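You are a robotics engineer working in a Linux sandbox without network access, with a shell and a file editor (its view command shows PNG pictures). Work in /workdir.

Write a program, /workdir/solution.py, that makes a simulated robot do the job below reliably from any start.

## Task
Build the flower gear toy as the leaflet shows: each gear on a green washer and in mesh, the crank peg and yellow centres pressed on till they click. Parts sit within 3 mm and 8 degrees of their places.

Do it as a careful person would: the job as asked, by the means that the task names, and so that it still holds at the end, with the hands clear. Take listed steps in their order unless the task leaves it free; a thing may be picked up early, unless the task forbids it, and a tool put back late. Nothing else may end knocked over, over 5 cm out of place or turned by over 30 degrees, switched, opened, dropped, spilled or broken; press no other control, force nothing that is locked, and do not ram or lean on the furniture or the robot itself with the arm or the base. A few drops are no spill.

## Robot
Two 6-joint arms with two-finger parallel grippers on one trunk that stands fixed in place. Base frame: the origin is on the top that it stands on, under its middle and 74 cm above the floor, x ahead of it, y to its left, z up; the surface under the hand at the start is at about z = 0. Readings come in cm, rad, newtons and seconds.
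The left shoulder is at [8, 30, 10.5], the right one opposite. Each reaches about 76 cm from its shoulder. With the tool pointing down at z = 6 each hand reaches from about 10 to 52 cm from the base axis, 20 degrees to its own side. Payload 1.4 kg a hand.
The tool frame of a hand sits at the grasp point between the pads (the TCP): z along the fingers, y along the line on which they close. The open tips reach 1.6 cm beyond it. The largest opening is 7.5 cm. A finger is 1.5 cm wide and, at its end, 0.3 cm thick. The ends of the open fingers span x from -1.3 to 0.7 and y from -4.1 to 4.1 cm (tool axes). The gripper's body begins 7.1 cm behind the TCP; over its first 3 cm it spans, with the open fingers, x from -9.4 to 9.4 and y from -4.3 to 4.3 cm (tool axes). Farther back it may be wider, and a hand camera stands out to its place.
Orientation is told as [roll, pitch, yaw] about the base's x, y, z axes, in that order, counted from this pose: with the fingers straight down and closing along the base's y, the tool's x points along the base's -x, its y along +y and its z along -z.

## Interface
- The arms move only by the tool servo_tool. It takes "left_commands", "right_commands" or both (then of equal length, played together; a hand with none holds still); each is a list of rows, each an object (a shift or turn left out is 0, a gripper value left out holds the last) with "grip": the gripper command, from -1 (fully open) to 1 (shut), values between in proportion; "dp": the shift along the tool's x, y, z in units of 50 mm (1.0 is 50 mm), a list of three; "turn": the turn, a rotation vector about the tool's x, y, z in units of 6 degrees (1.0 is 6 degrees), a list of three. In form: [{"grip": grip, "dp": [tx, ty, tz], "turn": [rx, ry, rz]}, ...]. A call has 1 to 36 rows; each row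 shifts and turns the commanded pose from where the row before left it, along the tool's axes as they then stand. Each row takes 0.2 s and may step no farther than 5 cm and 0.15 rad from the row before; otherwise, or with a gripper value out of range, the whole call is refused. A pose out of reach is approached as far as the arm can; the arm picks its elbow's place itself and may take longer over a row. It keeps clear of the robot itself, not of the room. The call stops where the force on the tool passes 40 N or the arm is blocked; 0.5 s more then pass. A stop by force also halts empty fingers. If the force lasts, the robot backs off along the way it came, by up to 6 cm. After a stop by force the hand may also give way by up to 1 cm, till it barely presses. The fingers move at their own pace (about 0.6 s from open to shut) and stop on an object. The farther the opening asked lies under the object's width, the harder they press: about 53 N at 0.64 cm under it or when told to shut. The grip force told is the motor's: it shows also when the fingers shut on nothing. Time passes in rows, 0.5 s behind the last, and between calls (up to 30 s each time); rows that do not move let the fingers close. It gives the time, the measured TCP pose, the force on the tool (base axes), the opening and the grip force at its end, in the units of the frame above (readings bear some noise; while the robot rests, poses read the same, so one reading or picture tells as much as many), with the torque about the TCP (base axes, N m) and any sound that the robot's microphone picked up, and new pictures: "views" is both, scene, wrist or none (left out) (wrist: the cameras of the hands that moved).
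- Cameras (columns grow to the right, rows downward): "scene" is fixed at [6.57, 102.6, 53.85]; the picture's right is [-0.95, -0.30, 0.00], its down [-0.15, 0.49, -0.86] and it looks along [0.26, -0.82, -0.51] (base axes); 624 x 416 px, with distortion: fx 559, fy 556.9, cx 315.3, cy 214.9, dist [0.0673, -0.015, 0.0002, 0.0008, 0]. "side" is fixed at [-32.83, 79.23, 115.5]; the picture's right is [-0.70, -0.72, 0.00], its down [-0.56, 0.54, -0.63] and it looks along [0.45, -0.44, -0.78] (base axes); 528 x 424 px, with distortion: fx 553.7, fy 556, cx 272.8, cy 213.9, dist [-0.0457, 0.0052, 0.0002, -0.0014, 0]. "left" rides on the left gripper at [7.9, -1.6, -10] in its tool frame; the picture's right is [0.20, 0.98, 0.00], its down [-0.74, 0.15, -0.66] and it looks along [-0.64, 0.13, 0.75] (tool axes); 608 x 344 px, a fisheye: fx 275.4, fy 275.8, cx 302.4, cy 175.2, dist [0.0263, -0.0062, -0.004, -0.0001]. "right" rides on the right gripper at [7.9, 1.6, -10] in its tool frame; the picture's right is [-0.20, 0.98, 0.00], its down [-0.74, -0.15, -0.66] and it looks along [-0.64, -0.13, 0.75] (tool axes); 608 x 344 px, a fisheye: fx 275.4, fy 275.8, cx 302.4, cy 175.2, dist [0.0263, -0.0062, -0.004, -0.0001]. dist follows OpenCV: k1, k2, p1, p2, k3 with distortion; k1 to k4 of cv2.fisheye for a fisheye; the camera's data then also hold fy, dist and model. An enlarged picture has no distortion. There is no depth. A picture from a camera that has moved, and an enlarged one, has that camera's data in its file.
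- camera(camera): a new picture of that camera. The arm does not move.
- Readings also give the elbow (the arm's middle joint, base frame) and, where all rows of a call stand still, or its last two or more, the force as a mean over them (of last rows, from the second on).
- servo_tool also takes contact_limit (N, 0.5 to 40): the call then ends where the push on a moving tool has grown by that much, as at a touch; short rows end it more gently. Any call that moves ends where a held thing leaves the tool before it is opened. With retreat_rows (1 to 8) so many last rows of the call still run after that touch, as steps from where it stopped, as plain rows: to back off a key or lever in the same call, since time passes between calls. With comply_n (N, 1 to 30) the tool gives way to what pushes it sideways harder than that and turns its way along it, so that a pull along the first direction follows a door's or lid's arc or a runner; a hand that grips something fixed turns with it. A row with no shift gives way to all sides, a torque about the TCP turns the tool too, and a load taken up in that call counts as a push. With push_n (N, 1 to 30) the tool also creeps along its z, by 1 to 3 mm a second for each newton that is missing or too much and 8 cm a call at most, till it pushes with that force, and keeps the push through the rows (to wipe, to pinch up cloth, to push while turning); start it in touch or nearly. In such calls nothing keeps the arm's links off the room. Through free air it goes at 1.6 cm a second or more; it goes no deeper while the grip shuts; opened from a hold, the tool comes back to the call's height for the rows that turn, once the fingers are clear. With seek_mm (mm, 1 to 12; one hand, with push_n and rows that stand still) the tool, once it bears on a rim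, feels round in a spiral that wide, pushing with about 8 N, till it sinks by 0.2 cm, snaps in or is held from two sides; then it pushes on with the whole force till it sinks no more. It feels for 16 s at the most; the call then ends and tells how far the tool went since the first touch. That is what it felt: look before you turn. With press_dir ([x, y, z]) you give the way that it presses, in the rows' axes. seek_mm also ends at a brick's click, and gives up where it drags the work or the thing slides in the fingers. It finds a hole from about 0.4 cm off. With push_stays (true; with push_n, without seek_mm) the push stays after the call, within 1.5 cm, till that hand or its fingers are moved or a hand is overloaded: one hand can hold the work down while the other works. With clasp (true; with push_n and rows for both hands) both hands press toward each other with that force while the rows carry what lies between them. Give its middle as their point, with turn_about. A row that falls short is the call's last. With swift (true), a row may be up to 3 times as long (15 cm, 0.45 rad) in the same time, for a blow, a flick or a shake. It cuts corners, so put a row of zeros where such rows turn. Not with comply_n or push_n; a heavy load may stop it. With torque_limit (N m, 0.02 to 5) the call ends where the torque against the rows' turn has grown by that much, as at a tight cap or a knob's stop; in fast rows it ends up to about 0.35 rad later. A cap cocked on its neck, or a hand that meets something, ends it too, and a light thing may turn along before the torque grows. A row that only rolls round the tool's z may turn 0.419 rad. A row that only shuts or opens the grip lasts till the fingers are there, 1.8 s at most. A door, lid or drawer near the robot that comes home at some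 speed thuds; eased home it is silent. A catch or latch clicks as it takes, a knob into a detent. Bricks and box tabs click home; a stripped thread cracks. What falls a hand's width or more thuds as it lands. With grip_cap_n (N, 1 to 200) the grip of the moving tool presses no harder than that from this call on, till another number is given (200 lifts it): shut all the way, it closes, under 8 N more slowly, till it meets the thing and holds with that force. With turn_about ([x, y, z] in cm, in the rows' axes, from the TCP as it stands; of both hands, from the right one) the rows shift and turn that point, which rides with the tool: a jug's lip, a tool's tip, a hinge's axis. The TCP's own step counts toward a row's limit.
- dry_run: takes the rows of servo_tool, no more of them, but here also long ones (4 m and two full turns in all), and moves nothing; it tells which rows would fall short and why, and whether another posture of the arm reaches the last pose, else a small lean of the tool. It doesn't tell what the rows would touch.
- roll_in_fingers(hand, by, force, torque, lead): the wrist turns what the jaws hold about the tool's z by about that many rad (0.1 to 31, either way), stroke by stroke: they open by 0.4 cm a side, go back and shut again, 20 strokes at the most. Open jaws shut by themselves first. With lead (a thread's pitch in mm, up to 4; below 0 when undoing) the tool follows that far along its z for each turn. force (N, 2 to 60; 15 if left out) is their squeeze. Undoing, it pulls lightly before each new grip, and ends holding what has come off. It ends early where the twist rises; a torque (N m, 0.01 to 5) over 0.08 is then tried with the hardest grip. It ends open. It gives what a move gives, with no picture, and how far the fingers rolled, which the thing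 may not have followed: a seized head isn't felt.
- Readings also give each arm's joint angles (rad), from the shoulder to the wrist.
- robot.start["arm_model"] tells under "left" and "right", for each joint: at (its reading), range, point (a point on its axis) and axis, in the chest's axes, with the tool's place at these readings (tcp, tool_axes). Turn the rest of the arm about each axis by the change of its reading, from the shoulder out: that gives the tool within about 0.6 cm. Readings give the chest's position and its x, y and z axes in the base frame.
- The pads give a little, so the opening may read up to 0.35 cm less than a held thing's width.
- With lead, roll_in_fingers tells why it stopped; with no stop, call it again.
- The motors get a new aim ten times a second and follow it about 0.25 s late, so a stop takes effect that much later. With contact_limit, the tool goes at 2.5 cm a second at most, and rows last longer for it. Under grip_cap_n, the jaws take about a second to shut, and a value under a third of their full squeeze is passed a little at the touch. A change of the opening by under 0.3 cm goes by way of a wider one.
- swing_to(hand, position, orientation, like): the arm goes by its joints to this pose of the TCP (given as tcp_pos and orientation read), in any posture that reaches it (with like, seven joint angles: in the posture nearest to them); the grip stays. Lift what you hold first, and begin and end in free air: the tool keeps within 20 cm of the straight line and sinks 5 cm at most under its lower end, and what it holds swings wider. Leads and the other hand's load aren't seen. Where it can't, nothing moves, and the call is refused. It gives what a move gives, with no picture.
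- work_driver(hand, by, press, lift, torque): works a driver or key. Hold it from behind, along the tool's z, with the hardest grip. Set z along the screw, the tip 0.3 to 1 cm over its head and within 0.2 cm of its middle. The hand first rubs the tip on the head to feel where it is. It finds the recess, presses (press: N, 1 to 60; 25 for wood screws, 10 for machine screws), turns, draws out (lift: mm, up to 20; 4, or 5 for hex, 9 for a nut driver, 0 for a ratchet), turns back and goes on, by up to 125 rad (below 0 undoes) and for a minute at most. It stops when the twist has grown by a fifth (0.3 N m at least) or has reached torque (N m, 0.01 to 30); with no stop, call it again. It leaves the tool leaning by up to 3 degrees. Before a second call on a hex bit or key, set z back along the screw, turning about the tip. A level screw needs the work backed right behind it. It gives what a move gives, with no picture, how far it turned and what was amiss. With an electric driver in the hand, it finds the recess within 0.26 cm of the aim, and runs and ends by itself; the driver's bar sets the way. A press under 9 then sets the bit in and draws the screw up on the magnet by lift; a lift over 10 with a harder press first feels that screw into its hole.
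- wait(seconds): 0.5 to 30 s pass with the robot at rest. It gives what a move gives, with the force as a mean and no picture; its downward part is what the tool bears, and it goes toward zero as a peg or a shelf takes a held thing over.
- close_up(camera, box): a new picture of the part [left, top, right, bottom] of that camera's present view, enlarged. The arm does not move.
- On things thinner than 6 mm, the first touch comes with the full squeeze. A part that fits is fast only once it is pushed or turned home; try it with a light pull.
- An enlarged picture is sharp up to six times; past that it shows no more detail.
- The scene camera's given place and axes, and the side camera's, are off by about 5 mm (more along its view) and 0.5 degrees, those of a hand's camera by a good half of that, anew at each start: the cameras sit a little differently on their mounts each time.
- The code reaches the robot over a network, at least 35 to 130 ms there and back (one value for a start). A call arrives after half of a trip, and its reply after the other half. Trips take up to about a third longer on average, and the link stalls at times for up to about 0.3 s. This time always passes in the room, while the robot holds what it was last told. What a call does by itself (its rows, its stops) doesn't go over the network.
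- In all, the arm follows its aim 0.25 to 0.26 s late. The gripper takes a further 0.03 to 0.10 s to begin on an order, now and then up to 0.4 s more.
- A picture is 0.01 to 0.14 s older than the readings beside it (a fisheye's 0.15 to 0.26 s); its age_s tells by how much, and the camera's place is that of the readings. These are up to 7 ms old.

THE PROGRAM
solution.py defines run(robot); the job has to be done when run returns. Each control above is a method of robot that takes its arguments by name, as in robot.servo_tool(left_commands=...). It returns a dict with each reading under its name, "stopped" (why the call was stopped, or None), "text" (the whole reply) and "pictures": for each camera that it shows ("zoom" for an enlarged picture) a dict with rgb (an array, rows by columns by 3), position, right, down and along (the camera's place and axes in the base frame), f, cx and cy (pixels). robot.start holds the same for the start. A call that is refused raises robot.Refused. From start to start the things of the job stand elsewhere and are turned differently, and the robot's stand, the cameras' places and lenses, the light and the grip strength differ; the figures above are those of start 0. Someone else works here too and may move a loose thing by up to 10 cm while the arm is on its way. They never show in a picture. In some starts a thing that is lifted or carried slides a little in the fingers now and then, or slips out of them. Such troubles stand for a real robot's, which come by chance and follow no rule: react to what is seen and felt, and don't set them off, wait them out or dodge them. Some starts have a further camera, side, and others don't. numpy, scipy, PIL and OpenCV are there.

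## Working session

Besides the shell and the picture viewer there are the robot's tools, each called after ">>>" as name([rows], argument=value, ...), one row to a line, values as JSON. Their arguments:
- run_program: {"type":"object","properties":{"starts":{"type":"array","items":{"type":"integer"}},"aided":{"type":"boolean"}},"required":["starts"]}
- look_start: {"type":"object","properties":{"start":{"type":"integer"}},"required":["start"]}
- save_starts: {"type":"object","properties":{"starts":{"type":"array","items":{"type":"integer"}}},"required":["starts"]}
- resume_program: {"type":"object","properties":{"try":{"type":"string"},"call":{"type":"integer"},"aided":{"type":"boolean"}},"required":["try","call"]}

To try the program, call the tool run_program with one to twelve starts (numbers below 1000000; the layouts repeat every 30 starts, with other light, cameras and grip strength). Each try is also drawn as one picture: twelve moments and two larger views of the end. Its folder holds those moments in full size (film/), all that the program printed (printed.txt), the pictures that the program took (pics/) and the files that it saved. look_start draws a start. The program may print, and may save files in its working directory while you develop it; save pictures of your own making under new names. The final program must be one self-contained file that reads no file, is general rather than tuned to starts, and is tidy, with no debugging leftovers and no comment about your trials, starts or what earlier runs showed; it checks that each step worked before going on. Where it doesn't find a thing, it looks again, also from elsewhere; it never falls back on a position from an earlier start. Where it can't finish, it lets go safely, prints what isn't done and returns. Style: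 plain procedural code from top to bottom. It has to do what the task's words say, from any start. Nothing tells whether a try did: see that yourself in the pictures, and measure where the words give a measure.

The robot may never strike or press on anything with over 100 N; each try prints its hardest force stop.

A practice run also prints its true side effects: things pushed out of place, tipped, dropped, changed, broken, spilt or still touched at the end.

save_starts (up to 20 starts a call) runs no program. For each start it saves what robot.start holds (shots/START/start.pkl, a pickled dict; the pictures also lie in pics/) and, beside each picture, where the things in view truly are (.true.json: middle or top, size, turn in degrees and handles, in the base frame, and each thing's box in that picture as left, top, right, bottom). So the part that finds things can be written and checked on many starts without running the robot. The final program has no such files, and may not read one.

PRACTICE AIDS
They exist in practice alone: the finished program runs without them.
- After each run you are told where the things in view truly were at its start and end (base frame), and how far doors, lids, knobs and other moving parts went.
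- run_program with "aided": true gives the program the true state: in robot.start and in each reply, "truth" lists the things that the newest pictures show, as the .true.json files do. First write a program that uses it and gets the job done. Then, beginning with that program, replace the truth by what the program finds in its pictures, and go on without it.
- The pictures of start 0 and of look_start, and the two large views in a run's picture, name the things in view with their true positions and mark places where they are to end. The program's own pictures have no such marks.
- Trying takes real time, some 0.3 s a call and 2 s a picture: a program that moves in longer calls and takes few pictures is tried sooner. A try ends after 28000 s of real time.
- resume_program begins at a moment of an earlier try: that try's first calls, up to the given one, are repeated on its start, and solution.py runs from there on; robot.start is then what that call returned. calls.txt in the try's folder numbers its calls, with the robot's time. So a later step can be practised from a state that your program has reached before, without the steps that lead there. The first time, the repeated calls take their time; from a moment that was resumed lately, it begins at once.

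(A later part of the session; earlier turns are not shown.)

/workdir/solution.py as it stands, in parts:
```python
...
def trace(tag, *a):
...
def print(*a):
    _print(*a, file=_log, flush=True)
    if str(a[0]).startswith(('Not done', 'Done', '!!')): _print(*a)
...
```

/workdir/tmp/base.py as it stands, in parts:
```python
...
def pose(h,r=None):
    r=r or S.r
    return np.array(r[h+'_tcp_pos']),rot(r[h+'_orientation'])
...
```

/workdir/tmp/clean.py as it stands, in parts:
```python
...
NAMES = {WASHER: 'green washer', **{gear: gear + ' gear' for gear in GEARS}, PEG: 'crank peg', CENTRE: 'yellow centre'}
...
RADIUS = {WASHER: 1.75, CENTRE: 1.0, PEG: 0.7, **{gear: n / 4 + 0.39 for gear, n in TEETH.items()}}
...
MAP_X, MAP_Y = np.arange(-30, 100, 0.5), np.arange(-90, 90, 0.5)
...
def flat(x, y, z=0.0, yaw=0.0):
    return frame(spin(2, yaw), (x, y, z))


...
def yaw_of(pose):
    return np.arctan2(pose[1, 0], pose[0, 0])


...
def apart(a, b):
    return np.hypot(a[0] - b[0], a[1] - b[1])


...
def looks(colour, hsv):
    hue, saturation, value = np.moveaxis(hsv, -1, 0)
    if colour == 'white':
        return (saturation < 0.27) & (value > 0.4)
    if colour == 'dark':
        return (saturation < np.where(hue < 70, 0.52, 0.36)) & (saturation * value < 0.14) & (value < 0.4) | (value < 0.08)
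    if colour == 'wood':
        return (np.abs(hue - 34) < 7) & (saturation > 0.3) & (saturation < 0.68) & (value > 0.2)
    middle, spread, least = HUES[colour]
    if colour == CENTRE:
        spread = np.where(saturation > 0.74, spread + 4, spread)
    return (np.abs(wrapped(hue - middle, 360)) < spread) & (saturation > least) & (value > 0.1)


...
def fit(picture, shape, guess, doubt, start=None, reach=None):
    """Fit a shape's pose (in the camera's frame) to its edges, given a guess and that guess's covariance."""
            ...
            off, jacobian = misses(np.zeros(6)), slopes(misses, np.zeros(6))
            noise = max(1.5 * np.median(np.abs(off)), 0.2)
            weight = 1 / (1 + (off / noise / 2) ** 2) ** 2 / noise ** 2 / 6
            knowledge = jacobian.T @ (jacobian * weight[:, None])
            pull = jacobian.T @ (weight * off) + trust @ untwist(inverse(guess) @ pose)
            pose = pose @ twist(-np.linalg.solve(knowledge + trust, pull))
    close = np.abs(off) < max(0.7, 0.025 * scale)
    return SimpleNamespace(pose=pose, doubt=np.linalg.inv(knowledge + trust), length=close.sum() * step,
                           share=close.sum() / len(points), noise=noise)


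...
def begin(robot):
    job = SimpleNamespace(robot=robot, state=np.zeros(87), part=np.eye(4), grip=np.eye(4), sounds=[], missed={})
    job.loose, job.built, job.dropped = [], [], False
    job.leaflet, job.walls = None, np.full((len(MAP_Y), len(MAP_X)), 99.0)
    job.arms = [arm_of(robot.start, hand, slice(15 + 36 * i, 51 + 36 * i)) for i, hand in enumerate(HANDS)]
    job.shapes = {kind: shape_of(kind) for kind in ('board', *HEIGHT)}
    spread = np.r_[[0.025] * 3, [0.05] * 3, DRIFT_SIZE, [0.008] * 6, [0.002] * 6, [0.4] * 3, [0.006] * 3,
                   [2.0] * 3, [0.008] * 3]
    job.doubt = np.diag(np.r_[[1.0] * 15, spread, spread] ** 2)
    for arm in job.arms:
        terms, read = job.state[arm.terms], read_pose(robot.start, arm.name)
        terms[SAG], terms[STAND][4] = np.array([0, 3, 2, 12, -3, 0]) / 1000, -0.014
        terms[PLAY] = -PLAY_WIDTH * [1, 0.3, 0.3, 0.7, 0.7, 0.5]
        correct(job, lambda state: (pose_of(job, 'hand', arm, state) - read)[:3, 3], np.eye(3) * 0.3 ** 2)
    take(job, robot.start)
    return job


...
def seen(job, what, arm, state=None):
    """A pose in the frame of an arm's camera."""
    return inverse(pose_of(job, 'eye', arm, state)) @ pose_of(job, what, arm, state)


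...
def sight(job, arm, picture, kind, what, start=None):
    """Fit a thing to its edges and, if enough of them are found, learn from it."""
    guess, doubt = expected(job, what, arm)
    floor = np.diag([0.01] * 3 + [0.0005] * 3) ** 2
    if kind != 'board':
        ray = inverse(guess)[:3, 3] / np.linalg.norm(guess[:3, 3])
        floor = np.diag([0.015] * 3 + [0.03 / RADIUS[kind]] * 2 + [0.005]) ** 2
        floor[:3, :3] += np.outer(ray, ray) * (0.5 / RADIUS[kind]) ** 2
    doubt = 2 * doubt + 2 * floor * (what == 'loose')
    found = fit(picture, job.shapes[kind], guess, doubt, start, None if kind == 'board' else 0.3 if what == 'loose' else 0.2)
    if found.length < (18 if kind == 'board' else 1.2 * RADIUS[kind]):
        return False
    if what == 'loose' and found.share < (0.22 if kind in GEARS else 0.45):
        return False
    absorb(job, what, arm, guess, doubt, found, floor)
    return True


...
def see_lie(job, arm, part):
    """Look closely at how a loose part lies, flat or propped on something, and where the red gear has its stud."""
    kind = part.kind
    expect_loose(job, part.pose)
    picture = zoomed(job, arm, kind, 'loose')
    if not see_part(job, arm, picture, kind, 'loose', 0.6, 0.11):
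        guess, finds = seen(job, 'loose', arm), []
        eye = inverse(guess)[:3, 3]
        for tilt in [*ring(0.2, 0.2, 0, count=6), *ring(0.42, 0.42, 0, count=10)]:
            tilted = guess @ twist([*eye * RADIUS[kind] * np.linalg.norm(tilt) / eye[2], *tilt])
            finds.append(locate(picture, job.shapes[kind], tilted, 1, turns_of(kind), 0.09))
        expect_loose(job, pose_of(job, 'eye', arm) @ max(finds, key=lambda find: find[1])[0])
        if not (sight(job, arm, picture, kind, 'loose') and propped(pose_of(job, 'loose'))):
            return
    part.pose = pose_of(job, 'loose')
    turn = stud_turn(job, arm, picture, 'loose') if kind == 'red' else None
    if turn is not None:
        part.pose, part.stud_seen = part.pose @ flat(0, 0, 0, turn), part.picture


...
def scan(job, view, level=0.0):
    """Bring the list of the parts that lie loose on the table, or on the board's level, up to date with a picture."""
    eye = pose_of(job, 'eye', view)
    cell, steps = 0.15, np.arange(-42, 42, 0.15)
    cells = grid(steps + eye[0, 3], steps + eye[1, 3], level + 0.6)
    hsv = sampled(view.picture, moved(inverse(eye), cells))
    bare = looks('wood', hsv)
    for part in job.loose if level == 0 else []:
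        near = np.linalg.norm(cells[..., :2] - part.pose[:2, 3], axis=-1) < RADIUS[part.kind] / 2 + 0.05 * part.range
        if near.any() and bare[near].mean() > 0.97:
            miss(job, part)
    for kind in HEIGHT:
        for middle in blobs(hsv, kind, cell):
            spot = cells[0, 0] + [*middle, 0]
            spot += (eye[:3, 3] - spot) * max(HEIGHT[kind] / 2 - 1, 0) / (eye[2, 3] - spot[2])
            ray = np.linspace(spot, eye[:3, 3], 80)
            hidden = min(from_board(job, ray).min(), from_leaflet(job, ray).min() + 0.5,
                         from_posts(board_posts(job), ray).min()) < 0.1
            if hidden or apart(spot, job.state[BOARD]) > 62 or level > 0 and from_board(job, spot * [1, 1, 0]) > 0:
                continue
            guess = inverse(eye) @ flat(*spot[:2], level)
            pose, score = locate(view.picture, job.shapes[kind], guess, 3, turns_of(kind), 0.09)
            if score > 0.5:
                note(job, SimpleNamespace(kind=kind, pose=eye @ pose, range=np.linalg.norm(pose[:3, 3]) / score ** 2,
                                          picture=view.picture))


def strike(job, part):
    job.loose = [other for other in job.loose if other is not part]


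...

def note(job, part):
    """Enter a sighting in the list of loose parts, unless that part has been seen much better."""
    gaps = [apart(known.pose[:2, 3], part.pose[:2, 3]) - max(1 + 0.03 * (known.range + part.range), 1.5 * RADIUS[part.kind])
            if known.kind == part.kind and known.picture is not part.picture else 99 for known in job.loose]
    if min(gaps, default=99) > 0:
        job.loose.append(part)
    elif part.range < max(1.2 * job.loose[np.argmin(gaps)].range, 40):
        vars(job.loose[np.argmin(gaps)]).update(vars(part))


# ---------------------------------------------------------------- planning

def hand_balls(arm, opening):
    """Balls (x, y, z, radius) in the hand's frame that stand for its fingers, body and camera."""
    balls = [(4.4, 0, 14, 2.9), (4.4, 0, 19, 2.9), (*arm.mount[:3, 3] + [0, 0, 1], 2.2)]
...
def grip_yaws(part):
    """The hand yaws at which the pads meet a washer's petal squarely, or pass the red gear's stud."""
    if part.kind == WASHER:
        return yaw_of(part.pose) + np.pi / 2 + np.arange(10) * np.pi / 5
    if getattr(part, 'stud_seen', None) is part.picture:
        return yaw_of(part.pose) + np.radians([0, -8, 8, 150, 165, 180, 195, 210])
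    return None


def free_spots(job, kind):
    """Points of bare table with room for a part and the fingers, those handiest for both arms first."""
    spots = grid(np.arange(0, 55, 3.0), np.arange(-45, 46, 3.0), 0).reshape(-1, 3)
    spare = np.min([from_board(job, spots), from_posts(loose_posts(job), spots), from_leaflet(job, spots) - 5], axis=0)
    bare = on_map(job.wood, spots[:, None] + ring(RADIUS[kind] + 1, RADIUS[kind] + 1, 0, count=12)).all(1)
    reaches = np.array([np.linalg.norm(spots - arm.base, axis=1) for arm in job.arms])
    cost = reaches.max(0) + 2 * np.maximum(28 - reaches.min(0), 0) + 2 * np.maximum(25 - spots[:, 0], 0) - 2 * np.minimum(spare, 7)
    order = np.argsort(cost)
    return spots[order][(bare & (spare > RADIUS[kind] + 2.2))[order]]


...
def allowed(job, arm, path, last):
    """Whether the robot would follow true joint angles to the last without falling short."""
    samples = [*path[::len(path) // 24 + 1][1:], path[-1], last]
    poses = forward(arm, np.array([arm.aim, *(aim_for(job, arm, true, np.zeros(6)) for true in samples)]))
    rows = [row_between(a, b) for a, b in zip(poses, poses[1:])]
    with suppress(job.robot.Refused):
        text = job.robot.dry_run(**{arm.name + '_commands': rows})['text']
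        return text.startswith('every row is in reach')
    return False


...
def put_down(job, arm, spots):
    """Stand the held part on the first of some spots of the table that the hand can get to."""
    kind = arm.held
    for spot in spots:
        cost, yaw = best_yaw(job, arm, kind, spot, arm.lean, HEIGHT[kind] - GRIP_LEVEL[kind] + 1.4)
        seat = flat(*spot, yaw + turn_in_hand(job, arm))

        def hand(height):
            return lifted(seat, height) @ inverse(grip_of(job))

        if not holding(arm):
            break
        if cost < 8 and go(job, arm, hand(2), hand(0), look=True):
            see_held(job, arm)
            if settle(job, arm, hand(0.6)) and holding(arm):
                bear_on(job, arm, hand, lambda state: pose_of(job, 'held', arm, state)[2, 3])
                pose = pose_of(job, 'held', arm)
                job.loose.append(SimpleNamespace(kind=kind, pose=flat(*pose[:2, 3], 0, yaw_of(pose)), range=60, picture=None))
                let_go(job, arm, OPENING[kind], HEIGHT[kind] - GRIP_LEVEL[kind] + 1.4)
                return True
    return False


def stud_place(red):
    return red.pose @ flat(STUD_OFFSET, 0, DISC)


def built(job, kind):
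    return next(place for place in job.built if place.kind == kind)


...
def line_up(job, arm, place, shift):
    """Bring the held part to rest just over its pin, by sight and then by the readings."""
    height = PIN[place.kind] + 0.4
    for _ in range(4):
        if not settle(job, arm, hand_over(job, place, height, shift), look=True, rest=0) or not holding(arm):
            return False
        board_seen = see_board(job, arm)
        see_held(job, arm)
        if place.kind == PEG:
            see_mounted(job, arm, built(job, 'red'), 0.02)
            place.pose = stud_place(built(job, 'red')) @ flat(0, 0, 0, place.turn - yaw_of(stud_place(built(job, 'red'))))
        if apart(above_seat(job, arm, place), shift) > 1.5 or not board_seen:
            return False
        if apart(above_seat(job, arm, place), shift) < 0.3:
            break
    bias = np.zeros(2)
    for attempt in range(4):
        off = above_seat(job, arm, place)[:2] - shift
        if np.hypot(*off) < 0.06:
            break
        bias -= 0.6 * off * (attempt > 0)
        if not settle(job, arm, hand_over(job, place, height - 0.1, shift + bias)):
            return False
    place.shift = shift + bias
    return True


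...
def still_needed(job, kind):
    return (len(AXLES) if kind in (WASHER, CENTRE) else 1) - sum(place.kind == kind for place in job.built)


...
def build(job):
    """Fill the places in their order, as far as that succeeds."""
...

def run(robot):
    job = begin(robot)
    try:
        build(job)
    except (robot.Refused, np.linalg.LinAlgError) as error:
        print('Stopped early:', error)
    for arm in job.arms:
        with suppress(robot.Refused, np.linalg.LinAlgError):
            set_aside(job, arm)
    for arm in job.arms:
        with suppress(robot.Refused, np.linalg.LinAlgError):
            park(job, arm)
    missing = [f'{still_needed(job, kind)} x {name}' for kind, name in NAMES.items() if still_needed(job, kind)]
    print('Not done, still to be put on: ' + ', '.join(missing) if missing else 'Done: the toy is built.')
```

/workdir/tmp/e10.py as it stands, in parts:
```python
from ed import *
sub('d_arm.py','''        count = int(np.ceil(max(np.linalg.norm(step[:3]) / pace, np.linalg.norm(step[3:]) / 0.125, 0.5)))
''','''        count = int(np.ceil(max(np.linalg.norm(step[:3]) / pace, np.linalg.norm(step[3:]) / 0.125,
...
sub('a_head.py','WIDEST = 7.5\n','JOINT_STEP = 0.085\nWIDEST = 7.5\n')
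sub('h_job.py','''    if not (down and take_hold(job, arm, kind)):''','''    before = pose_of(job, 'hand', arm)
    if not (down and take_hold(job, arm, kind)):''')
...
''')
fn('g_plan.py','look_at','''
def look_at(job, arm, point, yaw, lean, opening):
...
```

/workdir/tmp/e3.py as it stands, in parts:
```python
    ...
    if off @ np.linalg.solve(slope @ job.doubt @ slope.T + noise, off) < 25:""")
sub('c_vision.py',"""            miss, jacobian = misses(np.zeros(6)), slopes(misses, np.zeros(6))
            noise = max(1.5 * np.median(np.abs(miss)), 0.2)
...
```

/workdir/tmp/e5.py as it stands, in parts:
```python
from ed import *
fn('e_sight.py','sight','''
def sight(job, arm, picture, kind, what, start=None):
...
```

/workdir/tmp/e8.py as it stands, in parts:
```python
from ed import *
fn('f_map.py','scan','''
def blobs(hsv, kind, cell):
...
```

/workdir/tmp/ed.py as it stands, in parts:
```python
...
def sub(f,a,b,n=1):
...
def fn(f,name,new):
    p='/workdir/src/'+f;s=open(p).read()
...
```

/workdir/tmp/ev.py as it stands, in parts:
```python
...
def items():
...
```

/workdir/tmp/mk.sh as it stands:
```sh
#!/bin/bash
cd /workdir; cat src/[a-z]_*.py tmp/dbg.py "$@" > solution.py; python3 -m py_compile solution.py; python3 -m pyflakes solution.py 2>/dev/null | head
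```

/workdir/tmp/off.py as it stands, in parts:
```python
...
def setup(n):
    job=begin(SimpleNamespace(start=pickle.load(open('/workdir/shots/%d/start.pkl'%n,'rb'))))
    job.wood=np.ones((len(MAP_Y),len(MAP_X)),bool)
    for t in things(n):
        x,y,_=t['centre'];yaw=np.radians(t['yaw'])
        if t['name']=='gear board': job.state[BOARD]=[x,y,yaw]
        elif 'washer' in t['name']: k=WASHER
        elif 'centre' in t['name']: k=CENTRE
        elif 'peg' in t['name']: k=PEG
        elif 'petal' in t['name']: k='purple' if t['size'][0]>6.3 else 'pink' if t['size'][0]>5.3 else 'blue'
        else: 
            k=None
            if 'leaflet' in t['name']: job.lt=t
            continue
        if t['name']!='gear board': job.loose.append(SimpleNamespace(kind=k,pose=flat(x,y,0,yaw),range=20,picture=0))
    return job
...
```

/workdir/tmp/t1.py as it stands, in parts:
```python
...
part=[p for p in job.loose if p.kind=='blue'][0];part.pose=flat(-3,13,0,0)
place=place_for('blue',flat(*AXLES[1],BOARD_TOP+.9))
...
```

```bash
cd /workdir/tmp; python3 - <<'E'
from ed import *
sub('c_vision.py',"""        return (saturation < np.where(hue < 70, 0.52, 0.36)) & (saturation * value < 0.14) & (value < 0.4) | (value < 0.08)
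""","""        grey = (saturation < np.where(hue < 70, 0.52, 0.36)) & (saturation * value < 0.14)
        return grey & (value < 0.4) | (value < 0.08)
""")
sub('c_vision.py',"share=close.sum() / len(points), noise=noise)","share=close.sum() / len(points))")
sub('e_sight.py',"""    found = fit(picture, job.shapes[kind], guess, doubt, start, None if kind == 'board' else 0.3 if what == 'loose' else 0.2)
""","""    reach = {'board': None, 'loose': 0.3, 'held': 0.2, 'mounted': 0.2}[what]
    found = fit(picture, job.shapes[kind], guess, doubt, start, reach)
""")
sub('e_sight.py',"part.pose, part.stud_seen = part.pose @ flat(0, 0, 0, turn), part.picture","part.pose, part.stud_known = part.pose @ flat(0, 0, 0, turn), True")
sub('g_plan.py',"if getattr(part, 'stud_seen', None) is part.picture:","if part.stud_known:")
sub('f_map.py',"""                note(job, SimpleNamespace(kind=kind, pose=eye @ pose, range=np.linalg.norm(pose[:3, 3]) / score ** 2,
                                          picture=view.picture))
""","""                note(job, loose_part(kind, eye @ pose, np.linalg.norm(pose[:3, 3]) / score ** 2, view.picture))
""")
sub('f_map.py',"def strike(job, part):",'''def loose_part(kind, pose, distance, picture=None):
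    """An entry in the list of loose parts. Its range tells how far off, and so how roughly, it was seen."""
    return SimpleNamespace(kind=kind, pose=pose, range=distance, picture=picture, stud_known=False)


def strike(job, part):''')
fn('f_map.py','note','''
def note(job, part):
    """Enter a sighting in the list of loose parts, unless that part has been seen much better."""
    def gap(known):
        reach = max(1 + 0.03 * (known.range + part.range), 1.5 * RADIUS[part.kind])
        return apart(known.pose[:2, 3], part.pose[:2, 3]) - reach

    alike = [known for known in job.loose if known.kind == part.kind and known.picture is not part.picture]
    nearest = min(alike, key=gap, default=None)
    if nearest is None or gap(nearest) > 0:
        job.loose.append(part)
    elif part.range < max(1.2 * nearest.range, 40):
        vars(nearest).update(vars(part))
''')
sub('g_plan.py',"""    cost = reaches.max(0) + 2 * np.maximum(28 - reaches.min(0), 0) + 2 * np.maximum(25 - spots[:, 0], 0) - 2 * np.minimum(spare, 7)
    order = np.argsort(cost)
""","""    too_near = np.maximum(28 - reaches.min(0), 0) + np.maximum(25 - spots[:, 0], 0)
    order = np.argsort(reaches.max(0) + 2 * too_near - 2 * np.minimum(spare, 7))
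""")
sub('h_job.py',"job.loose.append(SimpleNamespace(kind=kind, pose=flat(*pose[:2, 3], 0, yaw_of(pose)), range=60, picture=None))","job.loose.append(loose_part(kind, flat(*pose[:2, 3], 0, yaw_of(pose)), 60))")
sub('h_job.py',"""            place.pose = stud_place(built(job, 'red')) @ flat(0, 0, 0, place.turn - yaw_of(stud_place(built(job, 'red'))))
""","""            place.pose = flat(*stud_place(built(job, 'red'))[:3, 3], place.turn)
""")
sub('g_plan.py',"""        text = job.robot.dry_run(**{arm.name + '_commands': rows})['text']
        trace('dry run', text)
        return text.startswith('every row is in reach')
""","""        verdict = job.robot.dry_run(**{arm.name + '_commands': rows})['text']
        trace('dry run', verdict)
        return verdict.startswith('every row is in reach')
""")
sub('d_arm.py',"""    job.leaflet, job.walls = None, np.full((len(MAP_Y), len(MAP_X)), 99.0)
""","""    blank = np.zeros((len(MAP_Y), len(MAP_X)))
    job.leaflet, job.walls, job.evidence, job.wood = None, blank + 99, blank, blank > 0
""")
fn('h_job.py','run','''
def run(robot):
    job = begin(robot)
    faults = (robot.Refused, ArithmeticError, LookupError, ValueError, cv2.error)
    try:
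        build(job)
    except faults as fault:
        print('Stopped early:', fault)
    for step in (set_aside, park):
        for arm in job.arms:
            with suppress(*faults):
                step(job, arm)
    missing = [f'{still_needed(job, kind)} x {name}' for kind, name in NAMES.items() if still_needed(job, kind)]
    print('Not done, still to be put on: ' + ', '.join(missing) if missing else 'Done: the toy is built.')
''')
sub('/workdir/tmp/off.py',"SimpleNamespace(kind=k,pose=flat(x,y,0,yaw),range=20,picture=0)","loose_part(k,flat(x,y,0,yaw),20,0)")
E
python3 fin.py /workdir/tmp/clean.py; python3 t1.py; tail -c 300 ../src/h_job.py; ./mk.sh; grep -c DROPS ../solution.py
```

```text
unused attrs {None} 1758 lines
right 1.0876629520498171 0.0 None
3 [np.float64(0.3), np.float64(0.1), np.float64(0.1)]
left 1.662251547014405 0.0 None
9 [np.float64(1.2), np.float64(1.5), np.float64(1.2), np.float64(1.2), np.float64(1.0), np.float64(0.8), np.float64(0.7), np.float64(0.6), np.float64(0.5)]
right 3.087662952049817 0.0 None
3 [np.float64(0.3), np.float64(0.1), np.float64(0.1)]
left 3.6622515470144053 0.0 None
9 [np.float64(1.2), np.float64(1.5), np.float64(1.2), np.float64(1.2), np.float64(1.0), np.float64(0.8), np.float64(0.7), np.float64(0.6), np.float64(0.5)]
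 job.arms:
            with suppress(*faults):
                step(job, arm)
    missing = [f'{still_needed(job, kind)} x {name}' for kind, name in NAMES.items() if still_needed(job, kind)]
    print('Not done, still to be put on: ' + ', '.join(missing) if missing else 'Done: the toy is built.')


0
```

```bash
cd /workdir/tmp; sed -i "s/CALLS\[1\] + 330 or r\[\"time_s\"\] > 2000/CALLS[1] + 800 or r['time_s'] > 2500/" dbg.py; grep -n "SystemError('time')" dbg.py; ./mk.sh; cat sum.sh
```

```text
17:        if r['time_s'] > CALLS[1] + 800 or r['time_s'] > 2500: raise SystemError('time')
#!/bin/bash
for f in /workdir/runs/$1_*/log.txt; do echo "$(basename $(dirname $f)) $(for t in 'go failed' 'pick failed' '!! lost' '!! stopped' 'leant' 'search ' 'wiggled' 'dry run' ' plan ' 'sunk' 'astride' 'press '; do echo -n "$t:$(grep -c -- "$t" $f) "; done) $(grep -h '^Done\|^Not done\|cut off' $f)"; done
```

>>> run_program(starts=[70,71,72,73,74,75,76,77,78,79,80,81])

```text
start 70: the program ran to its end; ended at 739 s after 327 calls; force stops 0; side effects: none; picture: runs/035_start70/film.png
truly, at the start (base frame, cm): gear board middle [22.0, 1.0, 2.9], turned -90.0 degrees; leaf washer middle [13.7, -24.9, 0.5], turned -7.0 degrees; petal gear middle [16.4, 25.0, 1.0], turned 72.0 degrees; leaf washer middle [8.8, 2.9, 0.5], turned -80.0 degrees; petal gear middle [26.7, 35.9, 1.0], turned -14.0 degrees; leaf washer middle [1.7, -17.6, 0.5], turned -155.0 degrees; petal gear middle [7.0, 13.0, 1.0], turned -164.0 degrees; leaf washer middle [9.2, -15.9, 0.5], turned 147.0 degrees; petal gear middle [34.8, 7.6, 1.0], turned 104.0 degrees; leaf washer middle [19.0, -17.9, 0.5], turned 8.0 degrees; petal gear middle [33.6, 19.9, 1.0], turned 14.0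 degrees; flower centre middle [16.7, -33.4, 0.6], turned -128.0 degrees; flower centre middle [28.3, -20.9, 0.6], turned 16.0 degrees; flower centre middle [33.8, -33.7, 0.6], turned -87.0 degrees; flower centre middle [38.9, -24.7, 0.6], turned 116.0 degrees; flower centre middle [10.4, -9.0, 0.6], turned 55.0 degrees
truly, at the end (base frame, cm): gear board middle [22.0, 1.0, 2.9], turned -90.0 degrees; leaf washer middle [24.0, -2.5, 2.8], turned 105.0 degrees; petal gear middle [16.4, 25.0, 1.0], turned 72.0 degrees; leaf washer middle [21.6, 8.9, 2.8], turned -70.0 degrees; petal gear middle [26.7, 35.9, 1.0], turned -14.0 degrees; leaf washer middle [21.3, 1.2, 2.8], turned 84.0 degrees; petal gear middle [7.0, 13.0, 1.0], turned -164.0 degrees; leaf washer middle [8.1, -25.7, 0.5], turned 154.0 degrees; petal gear middle [34.8, 7.6, 1.0], turned 104.0 degrees; leaf washer middle [24.2, 4.8, 2.8], turned 45.0 degrees; petal gear middle [33.6, 19.9, 1.0], turned 14.0 degrees; flower centre middle [16.7, -33.4, 0.6], turned -128.0 degrees; flower centre middle [28.3, -20.9, 0.6], turned 16.0 degrees; flower centre middle [33.8, -33.7, 0.6], turned -87.0 degrees; flower centre middle [38.9, -24.7, 0.6], turned 116.0 degrees; flower centre middle [10.4, -9.0, 0.6], turned 55.0 degrees
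Not done, still to be put on: 1 x green washer, 1 x red gear, 1 x blue gear, 1 x pink gear, 1 x orange gear, 1 x purple gear, 1 x crank peg, 5 x yellow centre

start 71: the program ran to its end; ended at 748 s after 430 calls; force stops 0; side effects: none; picture: runs/035_start71/film.png
truly, at the start (base frame, cm): gear board middle [32.6, -5.5, 2.9], turned -86.0 degrees; leaf washer middle [45.0, 1.6, 0.5], turned 88.0 degrees; petal gear middle [41.3, 36.0, 1.0], turned 0.0 degrees; leaf washer middle [44.4, -23.4, 0.5], turned 160.0 degrees; petal gear middle [28.6, 14.2, 1.0], turned -10.0 degrees; leaf washer middle [28.3, -28.0, 0.5], turned -113.0 degrees; petal gear middle [37.1, 20.3, 1.0], turned 167.0 degrees; leaf washer middle [13.8, -25.4, 0.5], turned 5.0 degrees; petal gear middle [47.1, 23.5, 1.0], turned 75.0 degrees; leaf washer middle [48.7, -6.4, 0.5], turned -15.0 degrees; petal gear middle [12.0, 4.6, 1.0], turned -141.0 degrees; flower centre middle [31.3, -41.3, 0.6], turned 41.0 degrees; flower centre middle [45.1, -32.0, 0.6], turned -68.0 degrees; flower centre middle [34.2, -28.2, 0.6], turned 15.0 degrees; flower centre middle [18.9, -23.1, 0.6], turned -13.0 degrees; flower centre middle [17.8, -15.0, 0.6], turned 19.0 degrees
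truly, at the end (base frame, cm): gear board middle [32.6, -5.5, 2.9], turned -86.0 degrees; leaf washer middle [31.5, 2.6, 2.7], turned 80.0 degrees; petal gear middle [31.5, 2.5, 4.1], turned -70.0 degrees; leaf washer middle [31.8, -5.5, 2.8], turned -154.0 degrees; petal gear middle [34.5, -1.7, 4.2], turned -5.0 degrees; leaf washer middle [32.7, -13.6, 2.8], turned -94.0 degrees; petal gear middle [32.0, -5.5, 4.2], turned 129.0 degrees; leaf washer middle [35.0, -9.0, 2.8], turned -6.0 degrees; petal gear middle [34.9, -8.9, 4.2], turned 21.0 degrees; leaf washer middle [34.6, -1.7, 2.8], turned -80.0 degrees; petal gear middle [32.8, -13.6, 4.2], turned 168.0 degrees; flower centre middle [32.7, -13.6, 5.8], turned 98.0 degrees; flower centre middle [34.9, -9.0, 5.8], turned -30.0 degrees; flower centre middle [32.0, -5.5, 5.8], turned 58.0 degrees; flower centre middle [34.5, -1.7, 5.8], turned -17.0 degrees; flower centre middle [31.5, 2.4, 5.8], turned 88.0 degrees
Done: the toy is built.

start 72: the program ran to its end; ended at 747 s after 438 calls; force stops 0; side effects: none; picture: runs/035_start72/film.png
truly, at the start (base frame, cm): gear board middle [33.3, -1.5, 2.9], turned -93.0 degrees; leaf washer middle [20.1, -12.5, 0.5], turned 134.0 degrees; petal gear middle [33.8, 36.7, 1.0], turned 36.0 degrees; leaf washer middle [32.8, -25.9, 0.5], turned 65.0 degrees; petal gear middle [38.5, 25.5, 1.0], turned -135.0 degrees; leaf washer middle [51.0, -29.6, 0.5], turned -94.0 degrees; petal gear middle [49.1, 33.9, 1.0], turned -74.0 degrees; leaf washer middle [42.0, -19.7, 0.5], turned 137.0 degrees; petal gear middle [30.6, 27.5, 1.0], turned 14.0 degrees; leaf washer middle [26.0, -19.5, 0.5], turned 160.0 degrees; petal gear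 middle [12.6, 7.3, 1.0], turned 105.0 degrees; flower centre middle [12.9, -18.1, 0.6], turned -162.0 degrees; flower centre middle [43.5, -4.6, 0.6], turned 109.0 degrees; flower centre middle [26.6, -39.6, 0.6], turned -141.0 degrees; flower centre middle [18.9, -32.0, 0.6], turned -125.0 degrees; flower centre middle [17.6, -18.0, 0.6], turned 49.0 degrees
truly, at the end (base frame, cm): gear board middle [33.3, -1.5, 2.9], turned -93.0 degrees; leaf washer middle [33.1, 6.5, 2.7], turned -130.0 degrees; petal gear middle [33.2, 6.6, 4.1], turned -27.0 degrees; leaf washer middle [35.1, -5.2, 2.8], turned 170.0 degrees; petal gear middle [35.6, 2.1, 4.2], turned 175.0 degrees; leaf washer middle [32.5, -9.5, 2.8], turned -51.0 degrees; petal gear middle [32.6, -1.4, 4.2], turned -141.0 degrees; leaf washer middle [32.5, -1.3, 2.8], turned 174.0 degrees; petal gear middle [35.2, -5.2, 4.2], turned -20.0 degrees; leaf washer middle [35.6, 2.0, 2.8], turned -117.0 degrees; petal gear middle [32.3, -9.4, 4.2], turned 63.0 degrees; flower centre middle [32.7, -1.4, 5.8], turned -136.0 degrees; flower centre middle [33.2, 6.5, 5.8], turned -148.0 degrees; flower centre middle [32.4, -9.5, 5.8], turned -59.0 degrees; flower centre middle [35.1, -5.2, 5.8], turned -26.0 degrees; flower centre middle [35.7, 2.1, 5.8], turned -2.0 degrees
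Done: the toy is built.

start 73: the program ran to its end; ended at 676 s after 374 calls; force stops 0; side effects: none; picture: runs/035_start73/film.png
truly, at the start (base frame, cm): gear board middle [23.1, 1.7, 2.9], turned -170.0 degrees; leaf washer middle [40.1, -36.7, 0.5], turned -139.0 degrees; petal gear middle [35.8, 44.5, 1.0], turned 19.0 degrees; leaf washer middle [34.6, -18.2, 0.5], turned 45.0 degrees; petal gear middle [30.5, 28.4, 1.0], turned 72.0 degrees; leaf washer middle [17.1, -28.3, 0.5], turned 87.0 degrees; petal gear middle [50.8, 32.9, 1.0], turned 107.0 degrees; leaf washer middle [44.5, 1.7, 0.5], turned -37.0 degrees; petal gear middle [42.6, 12.5, 1.0], turned 6.0 degrees; leaf washer middle [10.3, -11.5, 0.5], turned -32.0 degrees; petal gear middle [14.5, 18.8, 1.0], turned 109.0 degrees; flower centre middle [38.2, -31.2, 0.6], turned 70.0 degrees; flower centre middle [38.9, -12.8, 0.6], turned -117.0 degrees; flower centre middle [40.2, -17.7, 0.6], turned -82.0 degrees; flower centre middle [32.7, 14.5, 0.6], turned -47.0 degrees; flower centre middle [30.3, -31.7, 0.6], turned -103.0 degrees
truly, at the end (base frame, cm): gear board middle [23.1, 1.7, 2.9], turned -170.0 degrees; leaf washer middle [19.9, -1.0, 2.8], turned -82.0 degrees; petal gear middle [30.9, 3.6, 4.1], turned -70.0 degrees; leaf washer middle [15.1, 0.9, 2.8], turned 92.0 degrees; petal gear middle [27.1, 0.2, 4.2], turned 4.0 degrees; leaf washer middle [27.0, 0.2, 2.8], turned 151.0 degrees; petal gear middle [23.1, 2.4, 4.2], turned 36.0 degrees; leaf washer middle [31.0, 3.5, 2.7], turned -35.0 degrees; petal gear middle [19.9, -0.9, 4.2], turned -55.0 degrees; leaf washer middle [23.2, 2.3, 2.8], turned -28.0 degrees; petal gear middle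 [15.2, 0.8, 4.2], turned 48.0 degrees; flower centre middle [27.1, 0.2, 5.8], turned 114.0 degrees; flower centre middle [23.1, 2.3, 5.8], turned -83.0 degrees; flower centre middle [15.1, 0.8, 5.8], turned -29.0 degrees; flower centre middle [30.9, 3.6, 5.8], turned -87.0 degrees; flower centre middle [19.9, -1.0, 5.8], turned -36.0 degrees
Done: the toy is built.

start 74: the program ran to its end; ended at 864 s after 461 calls; force stops 0; side effects: none; picture: runs/035_start74/film.png
truly, at the start (base frame, cm): gear board middle [31.4, -6.6, 2.9], turned -93.0 degrees; leaf washer middle [32.9, -24.9, 0.5], turned -60.0 degrees; petal gear middle [38.1, 22.8, 1.0], turned 165.0 degrees; leaf washer middle [12.4, 1.3, 0.5], turned 11.0 degrees; petal gear middle [4.6, 11.4, 1.0], turned -70.0 degrees; leaf washer middle [41.0, -35.0, 0.5], turned 23.0 degrees; petal gear middle [24.4, 19.4, 1.0], turned -89.0 degrees; leaf washer middle [17.7, 11.1, 0.5], turned 92.0 degrees; petal gear middle [34.3, 12.5, 1.0], turned -96.0 degrees; leaf washer middle [24.7, -35.8, 0.5], turned -9.0 degrees; petal gear middle [32.4, 33.8, 1.0], turned -55.0 degrees; flower centre middle [42.2, -11.5, 0.6], turned -17.0 degrees; flower centre middle [16.5, -3.8, 0.6], turned -166.0 degrees; flower centre middle [19.5, -20.6, 0.6], turned -160.0 degrees; flower centre middle [15.4, -34.0, 0.6], turned 180.0 degrees; flower centre middle [30.8, -38.1, 0.6], turned -38.0 degrees
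truly, at the end (base frame, cm): gear board middle [31.4, -6.6, 2.9], turned -93.0 degrees; leaf washer middle [30.9, -6.6, 2.8], turned -47.0 degrees; petal gear middle [31.4, 1.4, 4.1], turned 134.0 degrees; leaf washer middle [33.9, -3.0, 2.8], turned 11.0 degrees; petal gear middle [33.8, -3.1, 4.2], turned -112.0 degrees; leaf washer middle [33.3, -10.3, 2.8], turned 12.0 degrees; petal gear middle [30.8, -6.5, 4.2], turned 155.0 degrees; leaf washer middle [31.4, 1.5, 2.7], turned 111.0 degrees; petal gear middle [33.3, -10.3, 4.2], turned -121.0 degrees; leaf washer middle [30.5, -14.5, 2.8], turned 51.0 degrees; petal gear middle [30.5, -14.6, 4.2], turned -171.0 degrees; flower centre middle [33.8, -3.1, 5.8], turned 0.0 degrees; flower centre middle [31.4, 1.4, 5.8], turned -143.0 degrees; flower centre middle [30.8, -6.5, 5.8], turned -120.0 degrees; flower centre middle [33.3, -10.3, 5.8], turned -147.0 degrees; flower centre middle [30.5, -14.6, 5.8], turned 10.0 degrees
Done: the toy is built.

start 75: the program ran to its end; ended at 717 s after 419 calls; force stops 0; side effects: none; picture: runs/035_start75/film.png
truly, at the start (base frame, cm): gear board middle [30.8, -1.1, 2.9], turned -89.0 degrees; leaf washer middle [34.2, -40.4, 0.5], turned 146.0 degrees; petal gear middle [38.8, 41.2, 1.0], turned -5.0 degrees; leaf washer middle [47.3, -16.4, 0.5], turned -3.0 degrees; petal gear middle [43.8, 13.5, 1.0], turned -115.0 degrees; leaf washer middle [7.7, -7.2, 0.5], turned 47.0 degrees; petal gear middle [27.2, 41.4, 1.0], turned -82.0 degrees; leaf washer middle [25.1, -25.7, 0.5], turned -67.0 degrees; petal gear middle [45.2, 1.7, 1.0], turned 126.0 degrees; leaf washer middle [15.1, -4.2, 0.5], turned 87.0 degrees; petal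 gear middle [14.5, 4.6, 1.0], turned 13.0 degrees; flower centre middle [26.5, -34.1, 0.6], turned 1.0 degrees; flower centre middle [41.7, -13.6, 0.6], turned 102.0 degrees; flower centre middle [40.1, -22.9, 0.6], turned -148.0 degrees; flower centre middle [20.0, -10.0, 0.6], turned 108.0 degrees; flower centre middle [42.6, -5.3, 0.6], turned 136.0 degrees
truly, at the end (base frame, cm): gear board middle [30.8, -1.0, 2.9], turned -89.0 degrees; leaf washer middle [30.4, -9.1, 2.8], turned -157.0 degrees; petal gear middle [30.1, 7.0, 4.1], turned -48.0 degrees; leaf washer middle [30.2, -0.8, 2.8], turned 34.0 degrees; petal gear middle [32.9, 2.8, 4.2], turned -137.0 degrees; leaf washer middle [32.9, 2.8, 2.8], turned 117.0 degrees; petal gear middle [30.2, -0.9, 4.2], turned -172.0 degrees; leaf washer middle [33.0, -4.6, 2.8], turned -8.0 degrees; petal gear middle [32.9, -4.6, 4.2], turned 119.0 degrees; leaf washer middle [30.1, 7.1, 2.7], turned 119.0 degrees; petal gear middle [30.5, -9.1, 4.2], turned -22.0 degrees; flower centre middle [30.5, -9.1, 5.8], turned 57.0 degrees; flower centre middle [30.2, -1.0, 5.8], turned 124.0 degrees; flower centre middle [32.9, -4.6, 5.8], turned -116.0 degrees; flower centre middle [32.9, 2.7, 5.8], turned 135.0 degrees; flower centre middle [30.1, 7.0, 5.8], turned -119.0 degrees
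Done: the toy is built.

start 76: the program ran to its end; ended at 617 s after 354 calls; force stops 0; side effects: none; picture: runs/035_start76/film.png
truly, at the start (base frame, cm): gear board middle [25.8, 10.5, 2.9], turned -90.0 degrees; leaf washer middle [27.0, -9.4, 0.5], turned 42.0 degrees; petal gear middle [18.7, 35.0, 1.0], turned -162.0 degrees; leaf washer middle [37.4, 1.6, 0.5], turned 32.0 degrees; petal gear middle [35.5, 49.6, 1.0], turned 63.0 degrees; leaf washer middle [22.4, -25.7, 0.5], turned -77.0 degrees; petal gear middle [43.7, 40.5, 1.0], turned -63.0 degrees; leaf washer middle [13.2, 21.5, 0.5], turned 177.0 degrees; petal gear middle [41.9, 14.1, 1.0], turned 15.0 degrees; leaf washer middle [5.5, 11.4, 0.5], turned 32.0 degrees; petal gear middle [39.2, 23.8, 1.0], turned -130.0 degrees; flower centre middle [25.0, -14.9, 0.6], turned -127.0 degrees; flower centre middle [36.0, 13.3, 0.6], turned -93.0 degrees; flower centre middle [12.3, -1.2, 0.6], turned 124.0 degrees; flower centre middle [9.0, 3.1, 0.6], turned -79.0 degrees; flower centre middle [35.3, -14.6, 0.6], turned 68.0 degrees
truly, at the end (base frame, cm): gear board middle [25.8, 10.5, 2.9], turned -90.0 degrees; leaf washer middle [28.0, 7.0, 2.8], turned 42.0 degrees; petal gear middle [25.4, 18.5, 4.1], turned 129.0 degrees; leaf washer middle [25.4, 10.6, 2.8], turned 15.0 degrees; petal gear middle [28.1, 14.2, 4.2], turned 0.0 degrees; leaf washer middle [25.5, 2.5, 2.8], turned 5.0 degrees; petal gear middle [25.2, 10.6, 4.2], turned -138.0 degrees; leaf washer middle [25.4, 18.6, 2.7], turned 110.0 degrees; petal gear middle [27.9, 6.9, 4.2], turned 27.0 degrees; leaf washer middle [28.1, 14.3, 2.8], turned 55.0 degrees; petal gear middle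 [25.3, 2.4, 4.2], turned -175.0 degrees; flower centre middle [25.3, 2.5, 5.8], turned -105.0 degrees; flower centre middle [25.4, 18.5, 5.8], turned -118.0 degrees; flower centre middle [25.2, 10.6, 5.8], turned 157.0 degrees; flower centre middle [28.1, 14.2, 5.8], turned -31.0 degrees; flower centre middle [27.9, 6.9, 5.8], turned 50.0 degrees
Done: the toy is built.

start 77: the program ran to its end; ended at 804 s after 437 calls; force stops 0; side effects: none; picture: runs/035_start77/film.png
truly, at the start (base frame, cm): gear board middle [35.2, 22.6, 2.9], turned 92.0 degrees; leaf washer middle [2.5, -13.0, 0.5], turned -114.0 degrees; petal gear middle [44.5, 58.2, 1.0], turned 25.0 degrees; leaf washer middle [24.3, -15.2, 0.5], turned -167.0 degrees; petal gear middle [27.2, 64.4, 1.0], turned 124.0 degrees; leaf washer middle [19.2, 15.0, 0.5], turned -113.0 degrees; petal gear middle [20.7, 47.8, 1.0], turned 146.0 degrees; leaf washer middle [36.1, 4.4, 0.5], turned -116.0 degrees; petal gear middle [21.0, 30.5, 1.0], turned -123.0 degrees; leaf washer middle [43.6, -16.2, 0.5], turned -50.0 degrees; petal gear middle [4.4, 46.3, 1.0], turned 140.0 degrees; flower centre middle [9.5, 0.4, 0.6], turned 176.0 degrees; flower centre middle [16.7, 22.6, 0.6], turned 92.0 degrees; flower centre middle [47.7, 2.7, 0.6], turned 5.0 degrees; flower centre middle [13.3, 14.6, 0.6], turned -5.0 degrees; flower centre middle [26.7, 5.8, 0.6], turned 19.0 degrees
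truly, at the end (base frame, cm): gear board middle [35.2, 22.6, 2.9], turned 92.0 degrees; leaf washer middle [36.0, 22.6, 2.8], turned 4.0 degrees; petal gear middle [36.0, 14.7, 4.1], turned -43.0 degrees; leaf washer middle [33.1, 18.9, 2.8], turned 170.0 degrees; petal gear middle [33.2, 18.9, 4.2], turned 36.0 degrees; leaf washer middle [35.5, 30.6, 2.8], turned -51.0 degrees; petal gear middle [35.8, 22.6, 4.2], turned 88.0 degrees; leaf washer middle [33.0, 26.1, 2.8], turned -75.0 degrees; petal gear middle [33.0, 26.1, 4.2], turned -158.0 degrees; leaf washer middle [36.1, 14.7, 2.7], turned -9.0 degrees; petal gear middle [35.3, 30.6, 4.2], turned 75.0 degrees; flower centre middle [36.0, 14.6, 5.8], turned -155.0 degrees; flower centre middle [35.4, 30.7, 5.8], turned 87.0 degrees; flower centre middle [33.1, 18.9, 5.8], turned 16.0 degrees; flower centre middle [33.0, 26.2, 5.8], turned 32.0 degrees; flower centre middle [35.8, 22.6, 5.8], turned 54.0 degrees
Done: the toy is built.

start 78: the program ran to its end; ended at 760 s after 431 calls; force stops 0; side effects: none; picture: runs/035_start78/film.png
truly, at the start (base frame, cm): gear board middle [33.4, 26.8, 2.9], turned -92.0 degrees; leaf washer middle [15.2, -2.4, 0.5], turned -158.0 degrees; petal gear middle [45.4, 54.9, 1.0], turned 153.0 degrees; leaf washer middle [23.9, 0.5, 0.5], turned 176.0 degrees; petal gear middle [22.2, 53.5, 1.0], turned -31.0 degrees; leaf washer middle [13.9, -11.2, 0.5], turned 74.0 degrees; petal gear middle [12.5, 52.4, 1.0], turned 18.0 degrees; leaf washer middle [49.6, -4.5, 0.5], turned -152.0 degrees; petal gear middle [13.4, 41.0, 1.0], turned -99.0 degrees; leaf washer middle [35.3, 2.5, 0.5], turned -134.0 degrees; petal gear middle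 [17.5, 29.0, 1.0], turned -105.0 degrees; flower centre middle [44.4, 11.5, 0.6], turned -30.0 degrees; flower centre middle [49.1, 5.0, 0.6], turned 164.0 degrees; flower centre middle [22.0, 15.8, 0.6], turned 40.0 degrees; flower centre middle [49.5, 22.6, 0.6], turned 62.0 degrees; flower centre middle [20.0, -4.4, 0.6], turned -163.0 degrees
truly, at the end (base frame, cm): gear board middle [33.5, 26.9, 2.9], turned -92.0 degrees; leaf washer middle [32.9, 26.9, 2.8], turned -77.0 degrees; petal gear middle [33.3, 34.9, 4.1], turned -131.0 degrees; leaf washer middle [35.8, 30.4, 2.8], turned -125.0 degrees; petal gear middle [35.8, 30.4, 4.2], turned -65.0 degrees; leaf washer middle [32.7, 19.0, 2.8], turned 101.0 degrees; petal gear middle [32.9, 27.0, 4.2], turned -55.0 degrees; leaf washer middle [35.4, 23.1, 2.8], turned -67.0 degrees; petal gear middle [35.4, 23.2, 4.2], turned 144.0 degrees; leaf washer middle [33.4, 34.8, 2.7], turned -80.0 degrees; petal gear middle [32.7, 18.9, 4.2], turned -165.0 degrees; flower centre middle [32.9, 27.0, 5.8], turned -11.0 degrees; flower centre middle [35.4, 23.2, 5.8], turned -149.0 degrees; flower centre middle [35.8, 30.5, 5.8], turned 81.0 degrees; flower centre middle [33.3, 34.9, 5.8], turned 171.0 degrees; flower centre middle [32.7, 18.9, 5.8], turned -118.0 degrees
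Done: the toy is built.

start 79: the program ran to its end; ended at 793 s after 440 calls; force stops 0; side effects: none; picture: runs/035_start79/film.png
truly, at the start (base frame, cm): gear board middle [24.9, 7.5, 2.9], turned -140.0 degrees; leaf washer middle [46.0, 10.4, 0.5], turned 29.0 degrees; petal gear middle [49.1, 39.2, 1.0], turned 90.0 degrees; leaf washer middle [32.6, -1.1, 0.5], turned 61.0 degrees; petal gear middle [35.6, 23.0, 1.0], turned -73.0 degrees; leaf washer middle [-3.9, -21.8, 0.5], turned -37.0 degrees; petal gear middle [49.7, 17.0, 1.0], turned -162.0 degrees; leaf washer middle [16.7, -20.5, 0.5], turned -89.0 degrees; petal gear middle [24.4, 35.5, 1.0], turned 128.0 degrees; leaf washer middle [4.4, -10.2, 0.5], turned -31.0 degrees; petal gear middle [17.2, 20.7, 1.0], turned -135.0 degrees; flower centre middle [11.1, -5.6, 0.6], turned 95.0 degrees; flower centre middle [7.3, 6.4, 0.6], turned -148.0 degrees; flower centre middle [26.7, -25.0, 0.6], turned -74.0 degrees; flower centre middle [-9.1, 16.9, 0.6], turned -67.0 degrees; flower centre middle [10.6, -12.1, 0.6], turned 16.0 degrees
truly, at the end (base frame, cm): gear board middle [24.9, 7.5, 2.9], turned -140.0 degrees; leaf washer middle [30.9, 12.9, 2.7], turned -53.0 degrees; petal gear middle [30.8, 13.0, 4.1], turned -16.0 degrees; leaf washer middle [29.2, 8.3, 2.8], turned 83.0 degrees; petal gear middle [29.2, 8.2, 4.2], turned -90.0 degrees; leaf washer middle [18.4, 2.6, 2.8], turned -95.0 degrees; petal gear middle [24.6, 8.0, 4.2], turned -122.0 degrees; leaf washer middle [23.6, 3.6, 2.8], turned -27.0 degrees; petal gear middle [23.5, 3.6, 4.2], turned 77.0 degrees; leaf washer middle [24.6, 8.1, 2.8], turned 87.0 degrees; petal gear middle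 [18.5, 2.7, 4.2], turned 160.0 degrees; flower centre middle [24.6, 8.0, 5.8], turned 127.0 degrees; flower centre middle [29.2, 8.1, 5.8], turned -134.0 degrees; flower centre middle [18.5, 2.7, 5.8], turned 19.0 degrees; flower centre middle [30.8, 13.0, 5.8], turned 55.0 degrees; flower centre middle [23.5, 3.6, 5.8], turned 24.0 degrees
Done: the toy is built.

start 80: the program ran to its end; ended at 874 s after 472 calls; force stops 0; side effects: none; picture: runs/035_start80/film.png
truly, at the start (base frame, cm): gear board middle [27.8, -10.0, 2.9], turned -89.0 degrees; leaf washer middle [39.3, -46.5, 0.5], turned -150.0 degrees; petal gear middle [42.2, 21.6, 1.0], turned 47.0 degrees; leaf washer middle [12.8, -18.1, 0.5], turned -42.0 degrees; petal gear middle [4.3, 14.1, 1.0], turned -160.0 degrees; leaf washer middle [31.1, -50.4, 0.5], turned -59.0 degrees; petal gear middle [28.1, 23.4, 1.0], turned 83.0 degrees; leaf washer middle [14.1, -11.7, 0.5], turned -66.0 degrees; petal gear middle [29.4, 11.3, 1.0], turned 80.0 degrees; leaf washer middle [20.6, -37.8, 0.5], turned -62.0 degrees; petal gear middle [14.4, 7.5, 1.0], turned 116.0 degrees; flower centre middle [39.4, -23.4, 0.6], turned -108.0 degrees; flower centre middle [38.7, -32.1, 0.6], turned 120.0 degrees; flower centre middle [33.9, -40.5, 0.6], turned -133.0 degrees; flower centre middle [31.6, -36.0, 0.6], turned -164.0 degrees; flower centre middle [42.4, -9.5, 0.6], turned 138.0 degrees
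truly, at the end (base frame, cm): gear board middle [27.9, -10.0, 2.9], turned -89.0 degrees; leaf washer middle [29.9, -13.6, 2.8], turned -130.0 degrees; petal gear middle [27.3, -2.0, 4.2], turned -71.0 degrees; leaf washer middle [27.4, -1.9, 2.8], turned 0.0 degrees; petal gear middle [30.1, -6.2, 4.2], turned 35.0 degrees; leaf washer middle [27.6, -17.9, 2.8], turned 12.0 degrees; petal gear middle [27.3, -9.9, 4.2], turned 46.0 degrees; leaf washer middle [30.1, -6.3, 2.8], turned -60.0 degrees; petal gear middle [30.0, -13.5, 4.2], turned 73.0 degrees; leaf washer middle [27.3, -9.8, 2.8], turned 62.0 degrees; petal gear middle [27.5, -18.0, 4.2], turned 70.0 degrees; flower centre middle [30.0, -6.3, 5.8], turned -133.0 degrees; flower centre middle [27.2, -9.9, 5.8], turned 167.0 degrees; flower centre middle [27.5, -18.0, 5.8], turned -83.0 degrees; flower centre middle [30.0, -13.6, 5.8], turned -121.0 degrees; flower centre middle [27.3, -2.0, 5.8], turned -168.0 degrees
Done: the toy is built.

start 81: the program ran to its end; ended at 677 s after 386 calls; force stops 0; side effects: none; picture: runs/035_start81/film.png
truly, at the start (base frame, cm): gear board middle [32.5, 1.5, 2.9], turned -86.0 degrees; leaf washer middle [13.8, -0.6, 0.5], turned 96.0 degrees; petal gear middle [29.9, 43.5, 1.0], turned -165.0 degrees; leaf washer middle [32.8, -18.7, 0.5], turned 82.0 degrees; petal gear middle [14.4, 17.0, 1.0], turned 159.0 degrees; leaf washer middle [15.7, -27.9, 0.5], turned 62.0 degrees; petal gear middle [40.0, 25.7, 1.0], turned 20.0 degrees; leaf washer middle [21.6, 4.6, 0.5], turned -103.0 degrees; petal gear middle [23.4, 25.7, 1.0], turned 89.0 degrees; leaf washer middle [18.4, -8.6, 0.5], turned 81.0 degrees; petal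 gear middle [50.4, 35.9, 1.0], turned -176.0 degrees; flower centre middle [43.1, 10.2, 0.6], turned 119.0 degrees; flower centre middle [19.0, -3.5, 0.6], turned -49.0 degrees; flower centre middle [43.4, 3.2, 0.6], turned 10.0 degrees; flower centre middle [45.7, -7.7, 0.6], turned 123.0 degrees; flower centre middle [21.8, -16.0, 0.6], turned -29.0 degrees
truly, at the end (base frame, cm): gear board middle [32.5, 1.6, 2.9], turned -86.0 degrees; leaf washer middle [34.4, 5.5, 2.8], turned 121.0 degrees; petal gear middle [31.5, 9.5, 4.1], turned 123.0 degrees; leaf washer middle [34.7, -1.8, 2.8], turned 139.0 degrees; petal gear middle [34.5, 5.4, 4.2], turned 154.0 degrees; leaf washer middle [32.6, -6.4, 2.8], turned 61.0 degrees; petal gear middle [31.8, 1.6, 4.2], turned -76.0 degrees; leaf washer middle [31.5, 9.4, 2.7], turned -57.0 degrees; petal gear middle [34.8, -1.9, 4.2], turned 2.0 degrees; leaf washer middle [31.9, 1.8, 2.8], turned 89.0 degrees; petal gear middle [32.6, -6.4, 4.2], turned 119.0 degrees; flower centre middle [31.4, 9.5, 5.8], turned 89.0 degrees; flower centre middle [31.8, 1.6, 5.8], turned -73.0 degrees; flower centre middle [34.4, 5.4, 5.8], turned 3.0 degrees; flower centre middle [34.8, -1.9, 5.8], turned 177.0 degrees; flower centre middle [32.5, -6.4, 5.8], turned -27.0 degrees
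Done: the toy is built.
```

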